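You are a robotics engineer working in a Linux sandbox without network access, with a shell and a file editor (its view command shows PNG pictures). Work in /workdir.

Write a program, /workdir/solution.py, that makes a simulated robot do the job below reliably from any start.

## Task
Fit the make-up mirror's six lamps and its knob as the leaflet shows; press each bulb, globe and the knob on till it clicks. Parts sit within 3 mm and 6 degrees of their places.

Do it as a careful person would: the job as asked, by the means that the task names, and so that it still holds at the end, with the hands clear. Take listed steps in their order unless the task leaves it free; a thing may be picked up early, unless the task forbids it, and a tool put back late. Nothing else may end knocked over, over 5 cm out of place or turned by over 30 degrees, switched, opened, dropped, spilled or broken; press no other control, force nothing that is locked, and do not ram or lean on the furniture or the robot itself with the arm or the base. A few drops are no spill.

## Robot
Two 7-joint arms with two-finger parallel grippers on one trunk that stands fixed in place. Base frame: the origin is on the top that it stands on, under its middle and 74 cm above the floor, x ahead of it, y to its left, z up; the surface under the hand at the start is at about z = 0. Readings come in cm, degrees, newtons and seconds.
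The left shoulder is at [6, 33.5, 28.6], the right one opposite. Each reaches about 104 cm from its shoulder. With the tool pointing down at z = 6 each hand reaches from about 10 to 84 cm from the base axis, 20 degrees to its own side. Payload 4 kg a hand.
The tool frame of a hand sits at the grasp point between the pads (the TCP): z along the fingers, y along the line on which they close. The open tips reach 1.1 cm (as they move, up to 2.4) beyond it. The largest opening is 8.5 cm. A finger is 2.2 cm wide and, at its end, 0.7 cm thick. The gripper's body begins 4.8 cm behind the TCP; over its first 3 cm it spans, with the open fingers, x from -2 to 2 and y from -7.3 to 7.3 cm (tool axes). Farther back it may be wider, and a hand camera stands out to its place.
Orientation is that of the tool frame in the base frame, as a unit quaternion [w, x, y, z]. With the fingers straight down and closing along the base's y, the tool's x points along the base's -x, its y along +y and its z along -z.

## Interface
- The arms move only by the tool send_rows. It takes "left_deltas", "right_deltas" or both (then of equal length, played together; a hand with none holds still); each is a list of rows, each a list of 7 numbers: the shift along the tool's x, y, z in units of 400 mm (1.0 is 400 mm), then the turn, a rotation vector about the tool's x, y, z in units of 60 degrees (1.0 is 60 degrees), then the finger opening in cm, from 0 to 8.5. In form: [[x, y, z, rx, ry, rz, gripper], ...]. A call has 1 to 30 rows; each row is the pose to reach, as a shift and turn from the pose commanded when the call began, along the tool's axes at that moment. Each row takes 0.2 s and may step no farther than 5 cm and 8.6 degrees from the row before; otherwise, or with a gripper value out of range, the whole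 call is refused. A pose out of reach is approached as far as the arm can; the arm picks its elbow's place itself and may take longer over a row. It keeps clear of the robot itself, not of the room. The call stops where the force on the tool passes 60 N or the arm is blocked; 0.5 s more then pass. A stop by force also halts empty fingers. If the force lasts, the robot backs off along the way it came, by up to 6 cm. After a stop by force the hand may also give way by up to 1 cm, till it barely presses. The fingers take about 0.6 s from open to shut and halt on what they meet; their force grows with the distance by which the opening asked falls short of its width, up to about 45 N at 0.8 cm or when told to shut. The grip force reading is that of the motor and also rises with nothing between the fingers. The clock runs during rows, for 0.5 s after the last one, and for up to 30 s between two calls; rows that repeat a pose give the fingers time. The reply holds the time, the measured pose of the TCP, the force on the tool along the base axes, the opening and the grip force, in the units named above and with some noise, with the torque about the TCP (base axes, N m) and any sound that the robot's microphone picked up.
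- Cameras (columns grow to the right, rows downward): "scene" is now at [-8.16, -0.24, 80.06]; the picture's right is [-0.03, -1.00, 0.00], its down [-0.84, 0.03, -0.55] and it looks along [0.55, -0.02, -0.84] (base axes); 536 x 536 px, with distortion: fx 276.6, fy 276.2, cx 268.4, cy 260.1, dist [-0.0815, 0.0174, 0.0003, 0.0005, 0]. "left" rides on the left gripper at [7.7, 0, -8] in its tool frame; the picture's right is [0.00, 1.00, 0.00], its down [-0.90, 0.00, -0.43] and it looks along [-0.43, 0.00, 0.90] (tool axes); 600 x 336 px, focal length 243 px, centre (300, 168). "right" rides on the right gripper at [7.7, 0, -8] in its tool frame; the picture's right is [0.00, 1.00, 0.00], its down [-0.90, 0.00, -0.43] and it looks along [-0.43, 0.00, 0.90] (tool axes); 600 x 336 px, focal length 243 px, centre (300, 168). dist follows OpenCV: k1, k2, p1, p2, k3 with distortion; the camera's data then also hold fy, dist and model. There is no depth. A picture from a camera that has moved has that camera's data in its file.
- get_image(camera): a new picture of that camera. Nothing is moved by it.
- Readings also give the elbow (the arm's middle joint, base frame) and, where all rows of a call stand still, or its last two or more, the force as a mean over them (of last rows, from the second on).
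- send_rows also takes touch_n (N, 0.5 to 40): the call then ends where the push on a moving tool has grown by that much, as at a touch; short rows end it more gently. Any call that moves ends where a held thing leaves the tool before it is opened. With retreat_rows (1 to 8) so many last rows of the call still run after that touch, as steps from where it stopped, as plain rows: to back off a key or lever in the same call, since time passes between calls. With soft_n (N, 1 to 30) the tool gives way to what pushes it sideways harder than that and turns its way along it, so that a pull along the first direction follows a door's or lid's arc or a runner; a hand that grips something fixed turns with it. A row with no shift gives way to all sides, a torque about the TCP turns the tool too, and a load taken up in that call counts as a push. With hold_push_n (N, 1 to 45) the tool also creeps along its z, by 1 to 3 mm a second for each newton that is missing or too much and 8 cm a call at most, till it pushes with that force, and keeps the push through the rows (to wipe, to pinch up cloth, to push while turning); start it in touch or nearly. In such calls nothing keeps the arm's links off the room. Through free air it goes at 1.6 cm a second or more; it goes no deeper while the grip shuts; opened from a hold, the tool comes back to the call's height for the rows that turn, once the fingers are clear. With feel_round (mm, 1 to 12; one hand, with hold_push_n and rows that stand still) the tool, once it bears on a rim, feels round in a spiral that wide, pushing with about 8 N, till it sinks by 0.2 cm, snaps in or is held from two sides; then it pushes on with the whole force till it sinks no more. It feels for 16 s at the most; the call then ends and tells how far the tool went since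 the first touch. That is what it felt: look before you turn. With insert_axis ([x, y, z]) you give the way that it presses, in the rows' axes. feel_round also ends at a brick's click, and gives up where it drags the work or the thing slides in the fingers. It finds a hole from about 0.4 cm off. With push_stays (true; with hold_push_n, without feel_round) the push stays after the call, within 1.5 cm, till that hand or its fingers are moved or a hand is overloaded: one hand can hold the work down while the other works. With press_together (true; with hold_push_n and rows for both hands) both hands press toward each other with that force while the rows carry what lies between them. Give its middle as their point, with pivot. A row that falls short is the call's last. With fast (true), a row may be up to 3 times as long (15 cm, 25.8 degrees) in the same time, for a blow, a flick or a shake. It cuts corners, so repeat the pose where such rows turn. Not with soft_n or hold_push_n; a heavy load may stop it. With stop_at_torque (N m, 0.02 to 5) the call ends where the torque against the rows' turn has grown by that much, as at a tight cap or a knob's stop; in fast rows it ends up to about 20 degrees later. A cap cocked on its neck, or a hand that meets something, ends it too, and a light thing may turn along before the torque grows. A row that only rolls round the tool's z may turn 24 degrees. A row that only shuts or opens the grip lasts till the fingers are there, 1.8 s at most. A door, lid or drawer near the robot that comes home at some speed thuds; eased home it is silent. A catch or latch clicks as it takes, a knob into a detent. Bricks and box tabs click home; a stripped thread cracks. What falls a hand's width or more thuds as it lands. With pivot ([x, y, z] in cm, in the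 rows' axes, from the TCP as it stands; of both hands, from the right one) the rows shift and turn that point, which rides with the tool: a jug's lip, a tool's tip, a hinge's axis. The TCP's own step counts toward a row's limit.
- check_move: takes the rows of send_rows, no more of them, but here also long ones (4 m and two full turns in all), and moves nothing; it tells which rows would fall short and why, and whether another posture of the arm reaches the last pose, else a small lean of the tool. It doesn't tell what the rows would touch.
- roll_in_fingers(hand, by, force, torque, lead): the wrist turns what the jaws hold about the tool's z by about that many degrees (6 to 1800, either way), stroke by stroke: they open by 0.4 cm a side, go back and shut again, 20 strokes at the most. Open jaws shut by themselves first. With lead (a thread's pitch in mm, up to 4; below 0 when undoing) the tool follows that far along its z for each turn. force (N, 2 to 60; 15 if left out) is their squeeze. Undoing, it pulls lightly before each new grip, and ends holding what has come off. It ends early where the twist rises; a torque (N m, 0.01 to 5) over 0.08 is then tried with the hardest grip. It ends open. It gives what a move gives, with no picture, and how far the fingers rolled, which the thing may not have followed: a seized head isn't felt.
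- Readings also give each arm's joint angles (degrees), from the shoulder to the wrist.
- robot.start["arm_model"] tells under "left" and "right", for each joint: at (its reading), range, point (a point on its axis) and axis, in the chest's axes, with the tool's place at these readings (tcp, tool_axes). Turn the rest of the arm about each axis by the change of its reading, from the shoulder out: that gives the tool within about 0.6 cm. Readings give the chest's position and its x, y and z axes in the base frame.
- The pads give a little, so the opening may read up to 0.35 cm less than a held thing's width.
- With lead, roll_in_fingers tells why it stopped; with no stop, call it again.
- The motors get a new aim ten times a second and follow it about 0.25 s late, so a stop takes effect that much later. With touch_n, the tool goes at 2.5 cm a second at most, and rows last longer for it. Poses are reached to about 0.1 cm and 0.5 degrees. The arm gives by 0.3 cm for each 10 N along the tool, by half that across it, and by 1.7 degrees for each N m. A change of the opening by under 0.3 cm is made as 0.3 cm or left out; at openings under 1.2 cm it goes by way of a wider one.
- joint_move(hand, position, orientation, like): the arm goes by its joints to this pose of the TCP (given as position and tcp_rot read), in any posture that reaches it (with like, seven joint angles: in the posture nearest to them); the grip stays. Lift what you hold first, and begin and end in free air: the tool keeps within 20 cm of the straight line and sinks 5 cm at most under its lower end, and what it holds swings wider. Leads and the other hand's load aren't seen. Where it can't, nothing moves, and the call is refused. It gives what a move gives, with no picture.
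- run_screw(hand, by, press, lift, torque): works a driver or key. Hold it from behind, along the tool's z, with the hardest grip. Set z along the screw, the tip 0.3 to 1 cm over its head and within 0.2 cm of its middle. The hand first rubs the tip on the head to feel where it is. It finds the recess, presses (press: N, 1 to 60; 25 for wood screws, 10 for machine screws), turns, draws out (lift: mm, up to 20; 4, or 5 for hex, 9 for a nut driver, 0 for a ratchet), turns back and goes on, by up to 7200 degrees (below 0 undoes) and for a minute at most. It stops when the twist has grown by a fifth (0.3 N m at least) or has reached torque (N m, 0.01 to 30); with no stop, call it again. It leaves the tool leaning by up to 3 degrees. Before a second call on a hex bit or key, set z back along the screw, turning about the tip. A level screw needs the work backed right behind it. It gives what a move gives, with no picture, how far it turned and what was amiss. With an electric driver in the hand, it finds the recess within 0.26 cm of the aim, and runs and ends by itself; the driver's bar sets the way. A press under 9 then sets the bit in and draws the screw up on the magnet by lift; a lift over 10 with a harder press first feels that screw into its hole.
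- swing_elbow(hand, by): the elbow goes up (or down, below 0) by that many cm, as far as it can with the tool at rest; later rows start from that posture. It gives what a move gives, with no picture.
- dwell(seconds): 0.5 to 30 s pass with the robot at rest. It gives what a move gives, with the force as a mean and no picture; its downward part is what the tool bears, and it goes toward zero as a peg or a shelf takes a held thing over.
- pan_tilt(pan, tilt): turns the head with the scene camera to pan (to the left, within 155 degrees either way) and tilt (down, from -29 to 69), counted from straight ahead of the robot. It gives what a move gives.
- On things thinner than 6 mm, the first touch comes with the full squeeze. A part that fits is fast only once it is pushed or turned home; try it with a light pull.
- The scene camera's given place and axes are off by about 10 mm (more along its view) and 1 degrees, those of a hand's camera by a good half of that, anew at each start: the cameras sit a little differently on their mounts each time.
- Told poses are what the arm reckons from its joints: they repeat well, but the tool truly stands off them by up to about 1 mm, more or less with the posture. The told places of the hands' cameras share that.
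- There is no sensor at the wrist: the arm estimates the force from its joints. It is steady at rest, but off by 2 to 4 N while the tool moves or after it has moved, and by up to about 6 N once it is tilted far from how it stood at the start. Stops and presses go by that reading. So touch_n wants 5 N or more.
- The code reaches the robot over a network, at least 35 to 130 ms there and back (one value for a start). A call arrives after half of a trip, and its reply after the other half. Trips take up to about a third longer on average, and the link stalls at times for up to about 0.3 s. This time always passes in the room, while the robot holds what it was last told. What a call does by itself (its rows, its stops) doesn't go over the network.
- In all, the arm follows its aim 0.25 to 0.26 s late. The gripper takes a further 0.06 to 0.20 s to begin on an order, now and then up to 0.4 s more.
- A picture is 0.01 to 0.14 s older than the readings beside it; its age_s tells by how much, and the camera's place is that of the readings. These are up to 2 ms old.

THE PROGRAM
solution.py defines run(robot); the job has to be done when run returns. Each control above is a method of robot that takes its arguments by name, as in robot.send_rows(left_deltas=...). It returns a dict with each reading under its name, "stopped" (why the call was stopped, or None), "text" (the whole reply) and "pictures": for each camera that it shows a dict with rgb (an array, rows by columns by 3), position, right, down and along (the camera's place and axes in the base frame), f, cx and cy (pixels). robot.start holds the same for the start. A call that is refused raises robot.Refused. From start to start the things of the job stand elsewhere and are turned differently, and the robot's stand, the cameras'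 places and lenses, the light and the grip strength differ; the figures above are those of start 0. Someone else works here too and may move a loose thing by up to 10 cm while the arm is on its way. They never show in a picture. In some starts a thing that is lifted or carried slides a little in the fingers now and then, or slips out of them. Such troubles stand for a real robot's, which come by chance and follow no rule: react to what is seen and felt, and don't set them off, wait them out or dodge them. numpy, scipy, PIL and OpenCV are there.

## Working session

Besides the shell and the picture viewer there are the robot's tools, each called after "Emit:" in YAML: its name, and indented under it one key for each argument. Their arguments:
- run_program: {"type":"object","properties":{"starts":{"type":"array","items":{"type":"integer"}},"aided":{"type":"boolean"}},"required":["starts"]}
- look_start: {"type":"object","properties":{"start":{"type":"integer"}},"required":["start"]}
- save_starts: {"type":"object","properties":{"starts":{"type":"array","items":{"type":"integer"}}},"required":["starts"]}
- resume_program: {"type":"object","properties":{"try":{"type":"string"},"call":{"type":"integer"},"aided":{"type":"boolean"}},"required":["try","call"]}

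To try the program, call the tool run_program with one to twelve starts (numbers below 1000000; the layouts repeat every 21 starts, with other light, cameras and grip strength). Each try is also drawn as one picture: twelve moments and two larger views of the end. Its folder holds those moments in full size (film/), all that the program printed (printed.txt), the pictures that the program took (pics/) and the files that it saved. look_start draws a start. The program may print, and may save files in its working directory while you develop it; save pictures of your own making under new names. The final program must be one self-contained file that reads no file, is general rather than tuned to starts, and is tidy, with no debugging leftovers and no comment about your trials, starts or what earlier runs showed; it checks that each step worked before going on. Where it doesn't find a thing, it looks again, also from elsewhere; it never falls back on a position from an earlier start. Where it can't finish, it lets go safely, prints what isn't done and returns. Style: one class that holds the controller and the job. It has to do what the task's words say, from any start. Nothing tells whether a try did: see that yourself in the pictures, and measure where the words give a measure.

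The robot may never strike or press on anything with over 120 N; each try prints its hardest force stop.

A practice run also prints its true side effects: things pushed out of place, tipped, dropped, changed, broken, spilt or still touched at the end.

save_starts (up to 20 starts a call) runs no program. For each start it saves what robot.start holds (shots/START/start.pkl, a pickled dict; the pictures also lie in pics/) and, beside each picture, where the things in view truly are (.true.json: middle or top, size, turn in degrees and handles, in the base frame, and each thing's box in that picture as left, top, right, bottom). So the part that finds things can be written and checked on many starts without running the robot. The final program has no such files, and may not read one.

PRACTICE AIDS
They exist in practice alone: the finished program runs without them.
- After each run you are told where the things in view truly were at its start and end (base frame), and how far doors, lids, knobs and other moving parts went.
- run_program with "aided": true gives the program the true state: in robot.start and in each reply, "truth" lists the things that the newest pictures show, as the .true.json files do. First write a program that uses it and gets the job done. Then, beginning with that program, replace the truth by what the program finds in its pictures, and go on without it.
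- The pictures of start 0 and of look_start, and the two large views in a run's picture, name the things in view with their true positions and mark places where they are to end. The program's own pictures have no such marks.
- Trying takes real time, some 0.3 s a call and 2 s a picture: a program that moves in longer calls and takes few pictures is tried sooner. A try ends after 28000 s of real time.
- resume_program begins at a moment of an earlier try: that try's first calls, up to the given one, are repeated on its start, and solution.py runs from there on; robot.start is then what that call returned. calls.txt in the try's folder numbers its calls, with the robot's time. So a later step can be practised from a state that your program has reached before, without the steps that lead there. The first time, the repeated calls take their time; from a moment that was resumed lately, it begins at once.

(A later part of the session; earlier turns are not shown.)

```bash
cd /workdir && ls && cat mk.sh && wc -l src/core.py && sed -n 1,400p src/core.py
```

```text
ba.py
base.py
cal0.npy
cx.py
last.sh
lg.sh
m2.py
meas.py
mk.sh
mk_knob.sh
mont.py
off.py
pics
runs
shots
solution.py
src
st.py
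start0
v
#!/bin/bash
cd /workdir
{ cat src/core.py; echo; echo "INJECT = ${1:-0}; SEED = ${2:-0}"; echo "TRACED = 'find_mirror calibrate survey sight examine_knob pick reach_down roll_bulb set_down hand_over seat_offset follow_slide line_up insert touch_top press fit clear_hands make_room'.split()"; cat src/dev.py; } > solution.py
python3 -c "import ast;ast.parse(open('solution.py').read())" && echo built
1172 src/core.py
"""Fits the six lamps and the knob of the make-up mirror, in the leaflet's order.

Lengths are in cm and angles in degrees. Poses are 4 x 4 matrices in the base frame. A part's
frame lies in the middle of its foot, with z along its axis and x along a bulb's blade.
"""
from itertools import product
from types import SimpleNamespace as Record

import cv2
import numpy as np
from numpy.linalg import inv, norm
from scipy import ndimage
from scipy.optimize import least_squares, linear_sum_assignment
from scipy.spatial.transform import Rotation


# ---------------------------------------------------------------- geometry

def shift(x=0.0, y=0.0, z=0.0):
    pose = np.eye(4)
    pose[:3, 3] = x, y, z
    return pose


def turn(x=0.0, y=0.0, z=0.0):
    """The turn by a rotation vector."""
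    pose = np.eye(4)
    pose[:3, :3] = Rotation.from_rotvec([x, y, z], degrees=True).as_matrix()
    return pose


def downward(x, y, z, yaw):
    """A tool pose with the fingers straight down."""
    return shift(x, y, z) @ turn(z=yaw) @ turn(y=180)


def rotation_vector(pose):
    return Rotation.from_matrix(pose[:3, :3]).as_rotvec(degrees=True)


def apply(pose, points):
    return np.asarray(points) @ pose[:3, :3].T + pose[:3, 3]


def unit(vector):
    return vector / max(norm(vector), 1e-9)


def angle(a, b):
    """The angle between two unit vectors."""
    return np.degrees(np.arccos(np.clip(a @ b, -1, 1)))


def lattice(xs, ys, zs):
    return np.array(list(product(xs, ys, zs)), float)


def rings(*levels):
    """Points of a solid of revolution, given as (height, radius) pairs."""
    around = np.linspace(0, 2 * np.pi, 36, endpoint=False)
    return np.concatenate([np.c_[r * np.cos(around), r * np.sin(around), z + 0 * around] for z, r in levels])


def solid(top, half_x=0.0, half_y=0.0, radius=0.0, dome=0.0):
    """An obstacle: a column under the pose `top`, its plan a rounded rectangle."""
    return inv(top), half_x, half_y, radius, dome


def distance(points, solids):
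    """How far each point is from the nearest obstacle; below zero inside one."""
    def corner(a, b):
        return np.hypot(np.maximum(a, 0), np.maximum(b, 0)) + np.minimum(np.maximum(a, b), 0)

    nearest = np.full(points.shape[:-1], np.inf)
    for frame, half_x, half_y, radius, dome in solids:
        local = apply(frame, points)
        beside = corner(abs(local[..., 0]) - half_x, abs(local[..., 1]) - half_y) - radius
        nearest = np.minimum(nearest, corner(beside, local[..., 2]) - dome)
    return nearest


# ---------------------------------------------------------------- the robot and the things of the job

SIDE = {'left': 1, 'right': -1}
OTHER = {'left': 'right', 'right': 'left'}
UP = np.array([0.0, 0.0, 1.0])

# waist: where the pads hold a part, above its foot. entry, home: the foot's height over the table
# where the part meets its seat and where it is fitted. The kinds stand in the leaflet's order.
KINDS = {
    'collar': Record(count=6, height=1.0, radius=2.2, waist=0.8, entry=5.2, home=3.2),
    'bulb': Record(count=6, height=3.9, radius=0.78, waist=2.85, entry=5.2, home=4.3),
    'globe': Record(count=6, height=5.45, radius=2.4, waist=3.1, entry=5.2, home=4.2),
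    'knob': Record(count=1, height=1.8, radius=1.3, waist=1.3, entry=4.4, home=3.2),
}
BLADE_THICKNESS = 0.45
FRAME_TOP, SOCKET_TOP, TRAY_FLOOR, TRAY_RIM = 3.2, 5.2, 0.5, 1.1
SOCKETS = lattice([-9, 0, 9], [13.7, -13.7], [0])
SPINDLE = np.array([11.55, 0, 0])
# Where a blade is tried in its slot, the likeliest first: along the slot, across it, and turned.
PECKS = sorted(product((0, 0.12, -0.12), (0, 0.22, -0.22), range(-30, 31, 10)),
               key=lambda peck: norm(np.divide(peck, (0.11, 0.2, 20))))

BALL = rings(*[(3.1 + 2.4 * np.sin(a), 2.4 * np.cos(a)) for a in np.radians(np.arange(-50, 90, 8))])
NECK = rings((0, 1.5), (1.4, 1.5))
GLASS = rings((1.7, 0.75), (3.6, 0.75), (3.85, 0.65), (3.95, 0.45))
BASE = np.r_[rings((0.9, 0.8), (1.7, 0.8)), lattice([-0.5, 0.5], [-0.22, 0.22], [0])]
BODIES = {'collar': rings((0, 2.2), (1, 2.2)), 'bulb': np.r_[GLASS, BASE], 'globe': np.r_[BALL, NECK],
          'knob': rings((0, 1.3), (1.8, 1.3))}

# What a thing looks like: convex pieces as (colour, +1 or -1 for a hole, depth of a wall, points).
STANDING = {
    'collar': [('brass', 1, 0.85, rings((0.9, 2.2), (1.05, 2.05))), ('brass', -1, 0.85, rings((0.9, 1.36)))],
    'bulb': [('yellow', 1, 0, GLASS)],
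    'globe': [('white', 1, 0, BALL), ('white', 1, 0, NECK)],
    'knob': [('brass', 1, 1.6, rings((1.65, 1.3), (1.8, 1.15)))],
}
TOPPLED = {
    'collar': [('brass', 1, 0, BODIES['collar'])] + [('brass', -1, 0, rings((z, 1.36))) for z in (0.1, 0.9)],
    'bulb': [('yellow', 1, 0, GLASS), ('white', 1, 0, BASE)],
    'globe': STANDING['globe'],
    'knob': [('brass', 1, 0, BODIES['knob'])],
}
MIRROR = [('pink', 1, 0, lattice([-14, 14], [-18, 18], [0, FRAME_TOP]))]
TRAY = [('tray', 1, 0, np.concatenate([rings((0.3, 0.9), (1, 0.9)) + corner
                                       for corner in lattice([-14, 14], [-9.5, 9.5], [0])]))]
LEAFLET_CORNER = [('table', -1, 0, np.r_[lattice([0, -6], [-5, 5], [0]), lattice([-6], [-5, 5], [8.2])])]
# For a first guess from above: the kind, its tilt, and the height, radius and width of its ring or spot.
RESTS = [('collar', 0, 1.0, 1.8, 0.4), ('bulb', 0, 3.4, 0, 0.6), ('bulb', 90, 0.8, 0, 0.6), ('globe', 0, 3.1, 0, 1.6),
         ('knob', 0, 1.8, 0, 0.9), ('knob', 90, 1.3, 0, 0.9)]
FALLS = [('collar', 20, 1.5, 1.8, 0.4), ('collar', 50, 2.0, 0, 1.6), ('collar', 80, 2.2, 0, 1.2),
         ('bulb', 70, 1.5, 0, 0.6), ('bulb', 110, 1.0, 0, 0.6),
         ('globe', 80, 2.4, 0, 1.6), ('globe', 125, 2.4, 0, 1.6)]
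# The ways in which a fit may move a thing, each as a shift and a turn.
FREE = np.diag([1.0, 1, 1, 30, 30, 30])
SLIDE, SLIDE_AND_TURN = FREE[:2], FREE[[0, 1, 5]]


def fingertip(opening):
    """How far the fingertips reach beyond the TCP."""
    return float(np.interp(opening, [0, 1.6, 4.4, 6.5, 8.5], [2.38, 2.42, 2.17, 1.75, 1.06]))


def finger_pieces(opening):
    """Points on the convex pieces of both fingers, in the tool frame."""
    tip, half = fingertip(opening), opening / 2
    pad = lattice(np.linspace(-1.1, 1.1, 5), [half, half + 0.38, half + 0.75], [tip, tip - 1.8, tip - 3.6])
    joint = lattice([-1.4, 0, 1.4], [half, half + 1.5], [tip - 3.7])
    bend = lattice([-1.4, 0, 1.4], [half + 3.2], [tip - 4.5])
    knuckle = lattice([-2, 0, 2], np.linspace(half + 0.5, 6.9, 4), [-5.3])
    return [piece * [1, side, 1] for piece in (pad, np.r_[joint, bend], np.r_[bend, knuckle]) for side in (1, -1)]


def hand_points(opening):
    """Points on the fingers, the camera and the wrist, in the tool frame."""
    wrist = rings((-8, 4), (-13, 5), (-19, 5), (-25, 5.5), (-31, 6))[::3]
    return np.concatenate(finger_pieces(opening) + [lattice([5.5, 7.7, 9.2], [-1.5, 0, 1.5], [-7]), wrist])


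def stands(pose):
    return pose[2, 2] > 0.99


def heading(pose):
    """Where a toppled part's top points."""
    return np.degrees(np.arctan2(pose[1, 2], pose[0, 2]))


def middle(kind, pose):
    return apply(pose, UP * KINDS[kind].height / 2)


def part_solid(kind, pose):
    spec = KINDS[kind]
    if pose[2, 2] < 0.7:
        top = middle(kind, pose) + UP * spec.radius
        return solid(shift(*top) @ turn(z=heading(pose)), spec.height / 2, spec.radius)
    if kind == 'globe':
        return solid(pose @ shift(z=spec.height - spec.radius), dome=spec.radius)
    return solid(pose @ shift(z=spec.height), radius=spec.radius)


def swap_ends(part):
    """Takes the part's other end for its top, leaving its looks as they are."""
    swap = shift(z=KINDS[part.kind].height) @ turn(x=180)
    part.pose = part.pose @ swap
    part.shape = [(colour, sign, -wall, apply(swap, points)) for colour, sign, wall, points in part.shape]


def awkwardness(kind, pose):
    """How unhandy a part is when left so. A bulb is best lying with its blade on edge."""
    tilt = angle(pose[:3, 2], UP)
    if kind == 'bulb':
        return 0.3 * abs(tilt - 90) + 10 * abs(pose[2, 1])
    if kind == 'collar':
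        return 0.5 * min(tilt, 180 - tilt)
    return min(tilt if kind == 'globe' else 0.3 * tilt, 16 + abs(tilt - 80) / 4)


# ---------------------------------------------------------------- pictures

def colour_maps(rgb):
    """For each colour of the job a map from 0 to 1, white-balanced on the table."""
    def ramp(value, low, high):
        return np.clip((value - low) / (high - low), 0, 1)

    image = cv2.GaussianBlur(rgb.astype(np.float32), (0, 0), 0.7) + 8
    chroma, light, bright = np.log(image[..., ::2] / image[..., 1:2]), image.max(2), image[..., :2].min(2)
    cast = chroma - np.float32([-0.12, -0.10])
    table = (norm(cast, axis=2) < 0.09) & (chroma.sum(2) < -0.12) & (light > 90) & (light < 240)
    red, blue = np.moveaxis(chroma - (np.median(cast[table], axis=0) if table.mean() > 0.03 else 0), 2, 0)
    glint = ramp(bright - max(np.percentile(bright, 99.8), 225), -28, -10)
    glint *= ramp(np.maximum(red, chroma[..., 0]), -0.06, -0.03)
    green, tint, lit = -(red + blue) / 2, abs(red - blue) / 2, ramp(light, 50, 80)
    yellow = ramp(-blue, 0.22, 0.5) * ramp(red, -0.25, -0.1)
    return {
        'yellow': yellow,
        'brass': np.maximum(yellow, glint),
        'white': ramp(abs(green), 0.09, 0.03) * ramp(tint, 0.14, 0.07) * lit,
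        'table': ramp(green, 0.03, 0.08) * ramp(tint, 0.12, 0.06) * lit,
        'tray': np.maximum(ramp(blue, 0.1, 0.35), ramp(-red, 0.2, 0.45) * ramp(blue, -0.2, -0.1)),
        'pink': ramp(red, 0.08, 0.22) * ramp(abs(blue - 0.09), 0.2, 0.12),
    }


def project(view, points, camera=None):
    local = apply(inv(view.camera if camera is None else camera), points)
    return local[..., :2] / np.maximum(local[..., 2:], 0.5) * view.focal + view.centre


def sample(image, pixels):
    return cv2.remap(image, pixels.astype(np.float32), None, cv2.INTER_LINEAR)


def hide(view, points):
    """Leaves what lies behind these points out of all further matching."""
    points = points[apply(inv(view.camera), points)[:, 2] > 1]
    if len(points):
        hull = cv2.convexHull(project(view, points).round().astype(np.int32))
        cv2.fillConvexPoly(view.free, hull, 0)
        cv2.polylines(view.free, [hull], True, 0, 3)


def find_slots(view):
    """The pixels of dark spots that have white all around them."""
    grey = view.rgb.min(2).astype(np.float32)
    filled = cv2.morphologyEx(grey, cv2.MORPH_CLOSE, cv2.getStructuringElement(cv2.MORPH_ELLIPSE, (17, 17)))
    labels, _ = ndimage.label(np.pad(((grey < 0.7 * filled) & (filled > 100))[4:-4, 4:-4], 4))
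    slots = []
    for label, box in enumerate(ndimage.find_objects(labels), 1):
        box = tuple(slice(span.start - 4, span.stop + 4) for span in box)
        spot = labels[box] == label
        if not 8 <= spot.sum() <= 600:
            continue
        wide = ndimage.binary_dilation(spot, iterations=2)
        rim = view.rgb[box][ndimage.binary_dilation(wide) & ~wide] + 1.0
        white = np.median(rim.min(1))
        if np.percentile(rim.min(1) / rim.max(1), 25) > 0.78 and np.percentile(rim.min(1), 15) > 0.65 * white:
            depth = (white - grey[box]) / max(white - grey[box][spot].min(), 1)
            row, column = ndimage.center_of_mass(np.clip(depth / 0.7 - 0.15, 0, 1) * wide + 1e-6)
            slots.append([column + box[1].start, row + box[0].start])
    return np.reshape(slots, (-1, 2))


def shows_bore(view, pose):
    """Whether the upper face of a knob has a dark hole in its middle."""
    face = apply(pose, [rings((KINDS['knob'].height, radius)) for radius in (0.08, 0.16, 0.24, 0.6, 0.75, 0.9)])
    red = sample(view.rgb[..., 0].astype(np.float32), project(view, face))
    return np.percentile(red[:3], 20) < 0.7 * np.percentile(red[3:], 20)


def on_level(view, pixels, height):
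    """The points at this height that the pixels show."""
    rays = np.c_[(pixels - view.centre) / view.focal, np.ones(len(pixels))] @ view.camera[:3, :3].T
    return view.camera[:3, 3] + rays * (height - view.camera[2, 3]) / rays[:, 2:]


def outlines(views, shape, pose):
    """Per view and piece: its map, points on the outline, their normals and the pixels per cm."""
    for view in views:
        depth, drawn = apply(inv(view.camera), pose[:3, 3])[2], []
        if depth < 4:
            continue
        for colour, sign, wall, points in shape:
            points = apply(pose, points)
            pixels = project(view, points)
            hull = cv2.convexHull(pixels.astype(np.float32), returnPoints=False)[:, 0]
            hull = np.r_[hull, hull[0]]
            edges = np.diff(pixels[hull], axis=0)
            lengths = norm(edges, axis=1) + 1e-9
            at = np.interp(np.linspace(0.01, 0.99, 40) * lengths.sum(), np.r_[0, lengths.cumsum()], range(len(hull)))
            k = at.astype(int)
            points = points[hull[k]] + (at - k)[:, None] * (points[hull[k + 1]] - points[hull[k]])
            outward = edges[:, ::-1] * [1, -1] / lengths[:, None]
            drawn.append(Record(colour=colour, sign=sign, wall=wall, points=points, normals=sign * outward[k],
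                                sides=outward, reach=(outward * pixels[hull[:-1]]).sum(1)))
        for piece in drawn:
            pixels = project(view, piece.points)
            shown = ((project(view, piece.points - piece.wall * pose[:3, 2]) - pixels) * piece.normals).sum(1) < 1
            for other in drawn:
                if other is not piece and (other.colour, other.sign) == (piece.colour, piece.sign):
                    shown &= ((pixels + piece.normals) @ other.sides.T > other.reach).any(1) == (piece.sign > 0)
            if shown.any():
                yield view, view.maps[piece.colour], piece.points[shown], piece.normals[shown], view.focal / depth


def contrast(views, shape, pose, offsets=np.zeros((1, 3)), gap=0.25):
    """For each offset of the pose: how well the colour ends at the outline, up to 1."""
    total, seen = np.zeros(len(offsets)), np.zeros(len(offsets))
    for view, colour, points, normals, scale in outlines(views, shape, pose):
        pixels, step = project(view, points + offsets[:, None]), normals * max(gap * scale, 1.5)
        free = sample(view.free, pixels - step) * sample(view.free, pixels + step)
        total += (free * (sample(colour, pixels - step) - sample(colour, pixels + step))).sum(1)
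        seen += free.sum(1)
    return total / np.maximum(seen, 18 * min(len(views), 2))


def refine(views, shape, pose, moves, gap=0.25, steps=4):
    """Brings the outline onto the colour's edge by robust least squares, using only these moves."""
    for _ in range(steps):
        pivot = apply(pose, shape[0][3].mean(0))
        slopes, misses, weights = [np.zeros((0, len(moves) + 1))], [np.zeros(0)], [np.zeros(0)]
        for view, colour, points, normals, scale in outlines(views, shape, pose):
            pixels, along = project(view, points), np.linspace(-1, 1, 13) * max(1.2 * gap * scale, 3)
            lines = pixels + along[:, None, None] * normals
            fall = np.clip(-np.diff(sample(colour, lines), axis=0), 0, 1) * sample(view.free, lines).min(0)
            misses.append((along[1:] + along[:-1]) / 2 @ fall ** 2 / ((fall ** 2).sum(0) + 1e-9))
            weights.append(np.minimum(fall.sum(0), 1) ** 2)
            moved = points + (moves[:, None, :3] + np.cross(np.radians(moves[:, None, 3:]), points - pivot)) / 100
            slopes.append(np.c_[100 * ((project(view, moved) - pixels) * normals).sum(2).T, np.ones(len(points))])
        slopes, misses, weights = map(np.concatenate, (slopes, misses, weights))
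        trust = weights
        for _ in range(4):
            step = np.linalg.solve(slopes.T * trust @ slopes + 4 * np.eye(len(moves) + 1), slopes.T * trust @ misses)
            trust = weights / (1 + ((slopes @ step - misses) / (3 * gap)) ** 2)
        step = step[:-1] @ moves
        pose = shift(*pivot + step[:3]) @ turn(*step[3:]) @ shift(*-pivot) @ pose
    return pose, contrast(views, shape, pose, gap=gap)[0]


def locate(views, shape, poses, reach, moves, gap=0.25, lifts=(0,)):
    """The best fit that starts from one of the poses, shifted within reach, and its contrast."""
    steps = np.linspace(-reach, reach, 2 * int(np.ceil(reach / gap)) + 1)
    offsets = lattice(steps, steps, lifts)
    scores = [contrast(views, shape, pose, offsets, gap) - 0.02 * norm(offsets, axis=1) / reach for pose in poses]
    which, where = np.unravel_index(np.argmax(scores), np.shape(scores))
    return refine(views, shape, shift(*offsets[where]) @ poses[which], moves, gap)


def find_spots(views, floor, colour, height, radius, width):
    """Points of a grid on the floor, a quarter of a cm apart, over which a ring or spot shows."""
    total = seen = 0
    for view in views:
        pixels = project(view, floor + UP * height)
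        free = sample(view.free, pixels)
        total, seen = total + free * sample(view.maps[colour], pixels), seen + free
    span = np.hypot(*np.mgrid[-20:21, -20:21]) / 4
    inner, around = np.exp(-((span - radius) / width) ** 2), np.exp(-(span / (radius + 2.5 * width)) ** 2)
    match = cv2.filter2D(total / np.maximum(seen, 1), -1, inner / inner.sum() - 0.7 * around / around.sum())
    peaks = (match == ndimage.maximum_filter(match, 5)) & (match > 0.18)
    return floor[peaks][np.argsort(-match[peaks])[:20]]


def guess_parts(views, floor, attitudes, kinds):
    """For each attitude of these kinds and each spot of its colour, the part that fits best there."""
    for attitude in (attitude for attitude in attitudes if attitude[0] in kinds):
        kind, tilt, *looks = attitude
        shape, lying = (TOPPLED if tilt else STANDING)[kind], turn(y=tilt)
        centre = apply(lying, shape[0][3]).mean(0)
        lying = shift(-centre[0], 0, -apply(lying, BODIES[kind])[:, 2].min()) @ lying
        yaws = range(0, 360, 15 if kind == 'bulb' else 30) if tilt else [0]
        for spot in find_spots(views, floor, shape[0][0], *looks):
            poses = [shift(*spot) @ turn(z=yaw) @ lying for yaw in yaws]
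            if attitude in RESTS:
                pose, score = locate(views, shape, poses, 0.5, SLIDE_AND_TURN if tilt else SLIDE)
            else:
                pose, _ = locate(views, shape, poses, 1.0, FREE, 0.4, (0, 0.6, 1.2))
                pose, score = refine(views, shape, pose, FREE)
                pose = shift(*pose[:3, 3]) @ turn(z=heading(pose)) @ turn(y=angle(pose[:3, 2], UP))
            # The knob's plain outline also fits pieces of other parts.
            doubt = 0.16 * (len(kinds) > 1) + 0.06 * (tilt > 0) if kind == 'knob' else 0.12 * (attitude in FALLS)
            yield Record(kind=kind, pose=pose, shape=shape, score=score * (1 - doubt))


# ---------------------------------------------------------------- the controller and the job

class MirrorFitter:
    """Drives both arms through the job. A step that goes wrong raises RuntimeError."""

    def __init__(self, robot):
        self.robot = robot
        self.reading = robot.start
        self.aim = {hand: self.tool(hand) for hand in SIDE}
        self.opening = {hand: 8.5 for hand in SIDE}
        self.mount = {hand: np.eye(4) for hand in SIDE}
        self.held = {hand: None for hand in SIDE}
        self.clicks = 0
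        self.mirror = None
        self.trays = {}
        self.leaflet = {}
```

```bash
cd /workdir && sed -n 400,800p src/core.py
```

```text
        self.leaflet = {}
        self.parts = []
        self.fitted = {kind: set() for kind in KINDS}
        self.tallest = TRAY_FLOOR + KINDS['globe'].height
        self.knob_top = UP
        self.failed = []
        self.unsure = list(SIDE)

    # ------------------------------------------------------------ arms

    def tool(self, hand):
        w, x, y, z = self.reading[hand + '_tcp_rot']
        pose = shift(*self.reading[hand + '_position'])
        pose[:3, :3] = Rotation.from_quat([x, y, z, w]).as_matrix()
        return pose

    def width(self, hand):
        return self.reading[hand + '_gripper_width']

    def force(self, hand):
        return np.array(self.reading[hand + '_wrist_force'])

    def shoulder(self, hand):
        return np.add(self.robot.start['arm_model'][hand]['point'][1], self.robot.start['chest position'])

    def posture(self, hand, pose):
        """With the elbow up: the stretch from shoulder to wrist, the wrist's bend and its roll."""
        model = self.robot.start['arm_model'][hand]
        joints, axes, tool = np.array(model['point']), np.array(model['axis']), np.array(model['tool_axes'])
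        upper, fore = norm(joints[3] - joints[1]), norm(joints[5] - joints[3])
        span = pose[:3, 3] - norm(model['tcp'] - joints[5]) * pose[:3, 2] - self.shoulder(hand)
        stretch, out = norm(span), unit(span)
        along = (upper ** 2 - fore ** 2 + stretch ** 2) / (2 * stretch)
        forearm = unit(span - along * out - np.sqrt(max(upper ** 2 - along ** 2, 0)) * unit(UP - out[2] * out))
        hinge = np.cross(forearm, pose[:3, 2]) @ pose[:3, :2]
        roll = np.degrees(np.arctan2(*hinge) - np.arctan2(*tool[:2] @ axes[5])) + self.roll(hand, model['at'])
        return stretch, angle(forearm, pose[:3, 2]), (roll + 180) % 360 - 180

    def roll(self, hand, joint_angles=None):
        """The last joint's angle, counted about the tool's z."""
        model = self.robot.start['arm_model'][hand]
        joint_angles = self.reading[hand + '_joint angles'] if joint_angles is None else joint_angles
        return joint_angles[6] * np.sign(np.dot(model['axis'][6], model['tool_axes'][2]))

    def strain(self, hand, pose):
        """0 for an easy pose, rising toward the arm's limits, and infinite past them."""
        stretch, bend, roll = self.posture(hand, pose)
        near = np.array([(stretch - 65) / 6.5, (32 - stretch) / 6, (28 - bend) / 14, (bend - 95) / 15,
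                         (abs(roll) - 135) / 28]).clip(0)
        return np.inf if near.max() > 1 else 4 * near @ near

    def send(self, hand, poses, **options):
        """Plays one row per pose. Tells whether they all ran."""
        start, rows = self.aim[hand], []
        for pose in poses:
            delta = inv(start) @ pose
            rows.append([*map(float, np.r_[delta[:3, 3] / 40, rotation_vector(delta) / 60, self.opening[hand]])])
        self.reading = self.robot.send_rows(**{hand + '_deltas': rows}, **options)
        self.clicks += self.reading['text'].count('snap')
        self.aim[hand] = poses[-1]
        if self.reading['stopped'] and 'touch_n' in options:
            way = unit(poses[-1][:3, 3] - start[:3, 3])
            self.aim[hand] = shift(*way * (way @ (self.tool(hand) - start)[:3, 3])) @ start
        elif self.reading['stopped'] or 'feel_round' in options:
            self.aim[hand] = self.tool(hand)
        part = self.held[hand]
        if part and self.width(hand) < part.width - min(0.35, part.width / 2):
            self.held[hand] = None
            raise RuntimeError(f'the {part.kind} slipped out of the {hand} hand')
        return not self.reading['stopped']

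    def line(self, hand, start, goal, roll, step):
        """Poses on a straight way, turning the way round that the wrist's range allows."""
        tilt = angle(start[:3, 2], goal[:3, 2])
        swing = tilt * unit(np.cross(start[:3, 2], goal[:3, 2]))
        twist = rotation_vector(inv(turn(*swing) @ start) @ goal)[2]
        if abs(twist) > 2:
            twist += 360 * round((self.posture(hand, goal)[2] - roll - twist) / 360)
        way = (goal - start)[:3, 3]
        count = int(np.ceil(max(norm(way) / step, np.hypot(twist, tilt) / 8, 1)))
        poses = [turn(*swing * k / count) @ start @ turn(z=twist * k / count) for k in range(1, count + 1)]
        for k, pose in enumerate(poses, 1):
            pose[:3, 3] = start[:3, 3] + way * k / count
        return poses, roll + twist

    def move(self, hand, *goals):
        """Goes through free air by way of the goals, and makes sure that the last is reached."""
        for _ in range(3):
            poses, start, roll = [], self.aim[hand], self.roll(hand)
            for goal in goals:
                leg, roll = self.line(hand, start, goal, roll, 4.0)
                poses, start = poses + poses[-1:] + leg, goal
            for first in range(0, len(poses), 20):
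                if not self.send(hand, poses[first:first + 20]):
                    raise RuntimeError(f'the {hand} arm was stopped: {self.reading["stopped"]}')
            miss = inv(start) @ self.tool(hand)
            if norm(miss[:3, 3]) < 0.3 and norm(rotation_vector(miss)) < 1.5:
                self.aim[hand] = start @ shift(*0.3 * miss[:3, 3]) @ turn(*0.3 * rotation_vector(miss))
                return
            self.aim[hand], goals = self.tool(hand), goals[-1:]
        raise RuntimeError(f'the {hand} arm fell short of its goal')

    def feel(self, hand, goal, step=0.5, touch=7):
        """Goes slowly toward the goal. Tells whether it touched something on the way."""
        poses, _ = self.line(hand, self.aim[hand], goal, self.roll(hand), step)
        for first in range(0, len(poses), 30):
            if not self.send(hand, poses[first:first + 30], touch_n=touch):
                return True
        return False

    def grip(self, hand, opening):
        self.opening[hand] = opening
        self.send(hand, [self.aim[hand]] * 2)

    def let_go(self, hand):
        part, self.held[hand] = self.held[hand], None
        self.grip(hand, part.width + 1.3)

    def raised(self, hand, pose):
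        """The pose, lifted until the hand and what it holds pass over everything."""
        points, part = hand_points(self.opening[hand]), self.held[hand]
        if part:
            points = np.r_[points, apply(part.grip, BODIES[part.kind])]
        return shift(z=max(0, self.tallest + 1.4 - apply(pose, points)[:, 2].min())) @ pose

    def travel(self, hand, goal, opening=None):
        """Goes up, over and to the raised goal; beside the leaflet it only slides along x."""
        if opening is not None:
            self.opening[hand] = opening
        start, goal = self.raised(hand, self.aim[hand]), self.raised(hand, goal)
        out, back = (shift(max(0, 35 - pose[0, 3])) @ pose for pose in (start, goal))
        stops = [start, out, back] if norm((goal - start)[:2, 3]) > 3 or norm(goal - start) > 3 else [start]
        self.move(hand, *[a for a, b in zip(stops, stops[1:] + [goal]) if norm(a - b) > 0.01], goal)

    def parking_place(self, hand):
        return downward(44, 48 * SIDE[hand], 24, 90 * SIDE[hand])

    def parked(self, hand):
        return norm(self.aim[hand] - self.parking_place(hand)) < 1

    def park(self, hand):
        """Takes the hand out of the other's way, and there brings the arm into its posture with the elbow up."""
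        if self.parked(hand):
            return
        place, elbow_up = self.parking_place(hand), [21 * SIDE[hand], 25, 0, 90, 0, 65, 110]
        self.travel(hand, place)
        if abs(np.subtract(self.reading[hand + '_joint angles'], elbow_up)).max() > 30:
            orientation = np.roll(Rotation.from_matrix(place[:3, :3]).as_quat(), 1)
            self.reading = self.robot.joint_move(hand=hand, position=place[:3, 3].tolist(),
                                                 orientation=orientation.tolist(), like=elbow_up)
            self.aim[hand] = self.tool(hand)

    # ------------------------------------------------------------ finding things

    def look(self, hand):
        picture = self.robot.get_image(camera=hand)['pictures'][hand]
        told = shift(*picture['position'])
        told[:3, :3] = Rotation.from_matrix(np.c_[picture['right'], picture['down'], picture['along']]).as_matrix()
        view = Record(rgb=picture['rgb'], maps=colour_maps(picture['rgb']), told=told, camera=told @ self.mount[hand],
                      focal=picture['f'], centre=np.array([picture['cx'], picture['cy']]),
                      free=np.ones(picture['rgb'].shape[:2], np.float32))
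        for piece in finger_pieces(self.width(hand)):
            hide(view, apply(self.tool(hand), np.r_[piece, piece - 2 * UP]))
        return view

    def look_from(self, hand, x, y, z, yaw, tilt=0):
        """Takes a picture from a place in the mirror's frame; y and yaw count toward the hand's side."""
        self.travel(hand, self.mirror @ downward(x, y * SIDE[hand], z, yaw * SIDE[hand]) @ turn(y=tilt))
        return self.look(hand)

    def find_mirror(self, hand):
        """Finds the pink frame in front of the robot, from more places if need be."""
        views = []
        for x, y, yaw in ((44, 0, 180), (46, 8, 90), (46, 2, 270), (50, 14, 180)):
            self.travel(hand, downward(x, y * SIDE[hand], 28, yaw * SIDE[hand]) @ turn(y=10))
            views.append(self.look(hand))
            pose, _ = locate(views, MIRROR, [shift(47) @ turn(z=k) for k in (-12, 0, 12)], 18, SLIDE_AND_TURN, 1.5)
            pose, score = locate(views, MIRROR, [pose], 3, SLIDE_AND_TURN, 1.5)
            if score > 0.6:
                self.mirror = pose
                return
        raise RuntimeError('the mirror was not found')

    def calibrate(self, hand):
        """Finds how the camera sits on its mount, and the mirror's exact place, from the sockets' slots."""
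        sightings = []
        places = ((0, 8, 22, 180), (0, 8, 14, 270), (-4, 14, 12, 180), (0, 17, 12, 90), (0, 14, 24, 90),
                  (0, 11, 12, 250), (4, 12, 13, 160), (0, 14, 14, 110))
        for count, place in enumerate(places, 1):
            view = self.look_from(hand, *place)
            pixels = find_slots(view)
            for socket in SOCKETS + UP * SOCKET_TOP:
                gaps = norm(on_level(view, pixels, SOCKET_TOP) - apply(self.mirror, socket), axis=1)
                if (gaps < 2.5).any():
                    sightings.append((view, socket, pixels[gaps.argmin()]))
            if count < 5:
                continue

            def poses(x):
                return shift(*x[:3]) @ turn(*x[3:6]), self.mirror @ shift(*x[6:8]) @ turn(z=x[8])

            def misses(x):
                mount, mirror = poses(x)
                return np.concatenate([0.2 * x[:6]] + [project(view, apply(mirror, socket), view.told @ mount) - pixel
                                                       for view, socket, pixel in sightings])

            fit = least_squares(misses, np.zeros(9), loss='soft_l1', f_scale=0.4)
            fit = least_squares(misses, fit.x, loss='cauchy', f_scale=0.4)
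            if (norm(fit.fun[6:].reshape(-1, 2), axis=1) < 0.8).sum() >= max(13, 0.7 * len(sightings)):
                self.mount[hand], self.mirror = poses(fit.x)
                return
        raise RuntimeError(f'the {hand} camera did not see the sockets well enough')

    def take_stock(self):
        """Surveys the sides that may have changed, and searches more widely while a part is missing."""
        while self.unsure:
            self.survey(self.unsure[-1])
            self.unsure.pop()
        for hand in SIDE:
            if any(len(self.loose(kind)) + len(self.fitted[kind]) < spec.count for kind, spec in KINDS.items()):
                self.survey(hand, thorough=True)

    def loose(self, kind):
        return sorted((part for part in self.parts if part.kind == kind), key=lambda part: -part.score)

    def survey(self, hand, thorough=False):
        """Looks over the hand's side of the table and lists the loose parts on it anew."""
        self.park(OTHER[hand])
        side = SIDE[hand]
        places = [(-4, 49, 24, 90, 10), (-4, 38, 24, 90, 10), (-4, 27, 24, 90, 10), (-8, 20, 24, 90, 10)]
        if thorough:
            places += [(x, y, 22, 180, 15) for x, y in ((-8, 8), (6, 8), (6, 26), (6, 46), (-11, 46), (-11, 26))]
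        views = [self.look_from(hand, *place) for place in places]
        tray, score = locate(views, TRAY, [self.mirror @ shift(y=32.5 * side)], 10, SLIDE_AND_TURN, 1)
        if score > 0.5:
            self.trays[hand], _ = locate(views, TRAY, [tray], 1, SLIDE_AND_TURN)
        if hand not in self.leaflet:
            corner = self.mirror @ shift(-20, 17 * side)
            seen, score = locate(views, LEAFLET_CORNER, [corner], 12, SLIDE_AND_TURN, 0.8)
            self.leaflet[hand] = seen if score > 0.25 else corner
        self.parts = [part for part in self.parts if side * (part.pose - self.mirror)[1, 3] < 0]
        wedge = np.concatenate([lattice([-x], side * np.arange(-30, 6, 5), [0, 1.37 * x]) for x in range(24)])
        for view in views:
            for socket in SOCKETS:
                hide(view, apply(self.mirror, socket + rings((FRAME_TOP, 1.2), (SOCKET_TOP, 1.2))))
            for kind in KINDS:
                for seat in self.fitted[kind]:
                    hide(view, apply(self.seat(kind, seat), BODIES[kind]))
            hide(view, apply(self.leaflet[hand], wedge))
        if thorough:
            self.search(views, np.arange(-14, 14, 0.25), side * np.arange(-2, 18, 0.25), FRAME_TOP, 0.5)
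        for view in views:
            hide(view, apply(self.mirror, lattice(range(-14, 15, 4), range(-18, 19, 4), [0, FRAME_TOP])))
        self.search(views, np.arange(-38, 24, 0.25), side * np.arange(0, 64, 0.25), 0, 0.4 if thorough else 0.5)

    def search(self, views, xs, ys, level, least):
        """Adds the loose parts that the views show in an area: first the plain cases, then the rest."""
        area = apply(self.mirror, lattice(xs, ys, [0])).reshape(len(xs), len(ys), 3)
        area[..., 2] = np.maximum(self.floor(area), level)
        lacking = [kind for kind, spec in KINDS.items() if len(self.fitted[kind]) < spec.count]
        for attitudes, enough in ((RESTS, 0.8), (RESTS + FALLS, least)):
            for part in sorted(guess_parts(views, area, attitudes, lacking), key=lambda part: -part.score):
                room = distance(middle(part.kind, part.pose), [part_solid(p.kind, p.pose) for p in self.parts])
                if room > 0.1 and min(part.score, contrast(views, part.shape, part.pose)[0]) > enough:
                    if part.kind == 'bulb' and stands(part.pose):
                        # It stands in a holder, whose slot runs along the tray.
                        tray = self.trays.get(self.nearer(part.pose), self.mirror)
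                        part.pose = shift(*part.pose[:3, 3] + 0.1 * UP) @ turn(*rotation_vector(tray))
                    self.parts.append(part)
                    for view in views:
                        hide(view, apply(part.pose, BODIES[part.kind]))

    def floor(self, points):
        """The height of the table or tray under the points."""
        height = np.zeros(np.shape(points)[:-1])
        for tray in self.trays.values():
            height[(abs(apply(inv(tray), points)[..., :2]) < [15, 10.5]).all(-1)] = TRAY_FLOOR
        return height

    def seat(self, kind, seat):
        """The pose of a part that is fitted."""
        place = SPINDLE if kind == 'knob' else SOCKETS[seat]
        return self.mirror @ shift(*place + UP * KINDS[kind].home) @ turn(z=90)

    def obstacles(self, but=None):
        """All that the hand must keep clear of, the table first."""
        solids = [solid(shift(z=-0.4), 200, 200), solid(self.mirror @ shift(z=FRAME_TOP - 0.4), 14, 18)]
        solids += [solid(self.mirror @ shift(*socket + UP * SOCKET_TOP), radius=1.2) for socket in SOCKETS]
        solids += [solid(shift(*self.shoulder(hand) + 8 * UP), radius=7) for hand in SIDE]
        for hand, tray in self.trays.items():
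            solids += [solid(tray @ shift(14.75 * k, 0, TRAY_RIM - 0.05), 0.25, 10.5) for k in (1, -1)]
            solids += [solid(tray @ shift(0, 10.25 * k, TRAY_RIM - 0.05), 15, 0.25) for k in (1, -1)]
            for x in (-10.5, -3, 4.5):
                solids.append(solid(tray @ shift(x, -7.2 * SIDE[hand], 1.5), radius=1.1))
                solids.append(solid(tray @ shift(x, 6.4 * SIDE[hand], TRAY_RIM - 0.05), radius=0.85))
        for hand, corner in self.leaflet.items():
            solids.append(solid(corner @ shift(-9.65, -6 * SIDE[hand], 13.25) @ turn(y=54) @ shift(z=0.5), 16.5, 11.5))
        solids += [part_solid(kind, self.seat(kind, seat)) for kind in KINDS for seat in self.fitted[kind]]
        return solids + [part_solid(part.kind, part.pose) for part in self.parts if part is not but]

    # ------------------------------------------------------------ taking and putting down

    def grasps(self, part):
        """Ways to take a part. A toppled one is pinched by its blade, or else taken only to be laid better."""
        spec, floor, found = KINDS[part.kind], apply(part.pose, BODIES[part.kind])[:, 2].min(), []

        def offer(along, yaw, width, cost, pitches=(0,), leans=(0,), asides=(0,), spares=(0.7, 0.35)):
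            for pitch, lean, aside, hold, spare in product(pitches, leans, asides, (0.22, 0.65), spares):
                pose = downward(*apply(part.pose, UP * along), yaw) @ turn(y=pitch) @ turn(x=lean) @ shift(aside)
                lowest = pose[2, 3] - 1.1 * abs(pose[2, 0]) - (width / 2 + spare + 0.4) * abs(pose[2, 1])
                depth = min(1.0, (floor + hold - lowest) / pose[2, 2])
                if depth < 0.1 or depth == 1 and hold > 0.5:
                    continue
                extra = 0.1 * abs(pitch) + 0.3 * abs(lean) + 2 * abs(aside)
                extra += 4 * (0.7 - spare) + 12 * max(0, 0.55 - depth)
                if part.kind != 'bulb':
                    # Best along the part's axis, and with the camera above it.
                    extra += (angle(pose[:3, 2], -part.pose[:3, 2]) / 30) ** 2 + 4 * max(0, -pose[2, 0])
                found.append(Record(pose=pose @ shift(z=depth - fingertip(width)), opening=width + 2 * spare,
                                    width=width, cost=cost + extra))

        pitches, across = range(-54, 55, 9), 2 * spec.radius
        if stands(part.pose):
            for yaw in range(0, 360, 15):
                cost = 2 * (part.kind == 'bulb' and yaw % 180 != 90)
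                offer(spec.waist, rotation_vector(part.pose)[2] + yaw, across, cost, (0, -18, 18))
        elif part.kind != 'bulb':
            along = 0.9 + 0.4 * part.pose[2, 2] if part.kind == 'knob' else spec.waist
            for yaw in range(0, 360, 45 if part.pose[2, 2] < -0.99 else 180):
                offer(along, heading(part.pose) + yaw, across, 8, pitches, (0, -10, 10), (0, -0.5, 0.5))
        else:
            if abs(part.pose[2, 2]) < 0.1:
                offer(-0.5, heading(part.pose), BLADE_THICKNESS, 0, leans=(0, -10, 10), spares=(0.7, 0.45))
            for yaw, along, width in ((0, 1.8, across), (0, 3.0, across), (90, spec.height / 2, spec.height)):
                for half_turn in (0, 180):
                    offer(along, heading(part.pose) + yaw + half_turn, width, 12 + 2 * (yaw > 0),
                          pitches, (0, -8, 8), (0, -0.6, 0.6), (0.35,))
        return found

    def nearer(self, pose):
        return 'left' if pose[1, 3] > self.mirror[1, 3] else 'right'

    def choose(self, hand, options, obstacles):
        """The option with the best mix of room for the hand, ease for the arm and its own cost, or None."""
        for option in options:
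            option.cost += (self.strain(hand, option.pose) + self.strain(hand, shift(z=9) @ option.pose)
                            + 0.004 * abs(self.posture(hand, option.pose)[2] - self.roll(hand)))
        options = [option for option in options if option.cost < np.inf]
        if options:
            bodies = {(opening, width): np.concatenate([hand_points(opening)] + finger_pieces(width)[:2])
                      for opening, width in {(option.opening, option.width) for option in options}}
            points = np.array([apply(option.pose, bodies[option.opening, option.width]) for option in options])
            for option, room in zip(options, distance(points, obstacles).min(1)):
                option.cost += 15 * max(0, 0.5 - room) + 25 * (room < 0.05) if room > -0.2 else np.inf
        return min((option for option in options if option.cost < np.inf), key=lambda o: o.cost, default=None)

    def plan_grasp(self, hand, part):
        """The best grasp that is unlike those that have failed, or None."""
        options = self.grasps(part)
        for option in options:
            option.cost += sum(12 * np.exp(-2 * norm(option.pose - pose) ** 2) for pose in self.failed)
        return self.choose(hand, options, self.obstacles(but=part))

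    def sight(self, hand, part, moves=SLIDE):
        """The part's pose, measured anew from where the hand stands, or None where it isn't seen."""
        view, top = self.look(hand), apply(part.pose, BODIES[part.kind])[:, 2].max()
        for other in self.parts:
            points = apply(other.pose, BODIES[other.kind])
            if points[:, 2].max() > top + 0.5:
                hide(view, points)
        pose, score = locate([view], part.shape, [part.pose], 0.75, moves)
        if score < 0.15:
            return None
        return pose if score > 0.35 else part.pose

    def examine_knob(self, hand, knob):
        """Looks straight down on the knob, to tell whether it stands, lies or is upside down."""
        x, y, _ = middle('knob', knob.pose)
        poses = [downward(x, y, 13, yaw) @ shift(-6.5) for yaw in range(45, 316, 45)]
        self.travel(hand, min(poses, key=lambda pose: self.strain(hand, pose) + abs(self.posture(hand, pose)[2]) / 50))
        view, steps = self.look(hand), np.arange(-2, 2, 0.25)
        floor = lattice(x + steps, y + steps, [apply(knob.pose, BODIES['knob'])[:, 2].min()]).reshape(len(steps), -1, 3)
        seen = max(guess_parts([view], floor, RESTS, ['knob']), key=lambda part: part.score, default=None)
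        if seen is None or seen.score < 0.3:
            raise RuntimeError('the knob is not where it was')
        knob.pose, knob.shape = seen.pose, seen.shape
        if shows_bore(view, knob.pose) if stands(knob.pose) else knob.pose[:3, 2] @ self.knob_top < 0:
            swap_ends(knob)

    def pick(self, hand, part, grasp):
        """Takes a part, watching it on the way down. Tells whether it can go on to its seat in that grip."""
        self.park(OTHER[hand])
        try:
            if part.kind == 'knob':
                self.examine_knob(hand, part)
                grasp = self.plan_grasp(hand, part) or grasp
            self.travel(hand, grasp.pose, grasp.opening)
            seen = self.sight(hand, part, SLIDE if abs(part.pose[2, 2]) > 0.99 else SLIDE_AND_TURN)
            if seen is None:
                raise RuntimeError(f'the {part.kind} is not where it was')
            part.pose = seen
```

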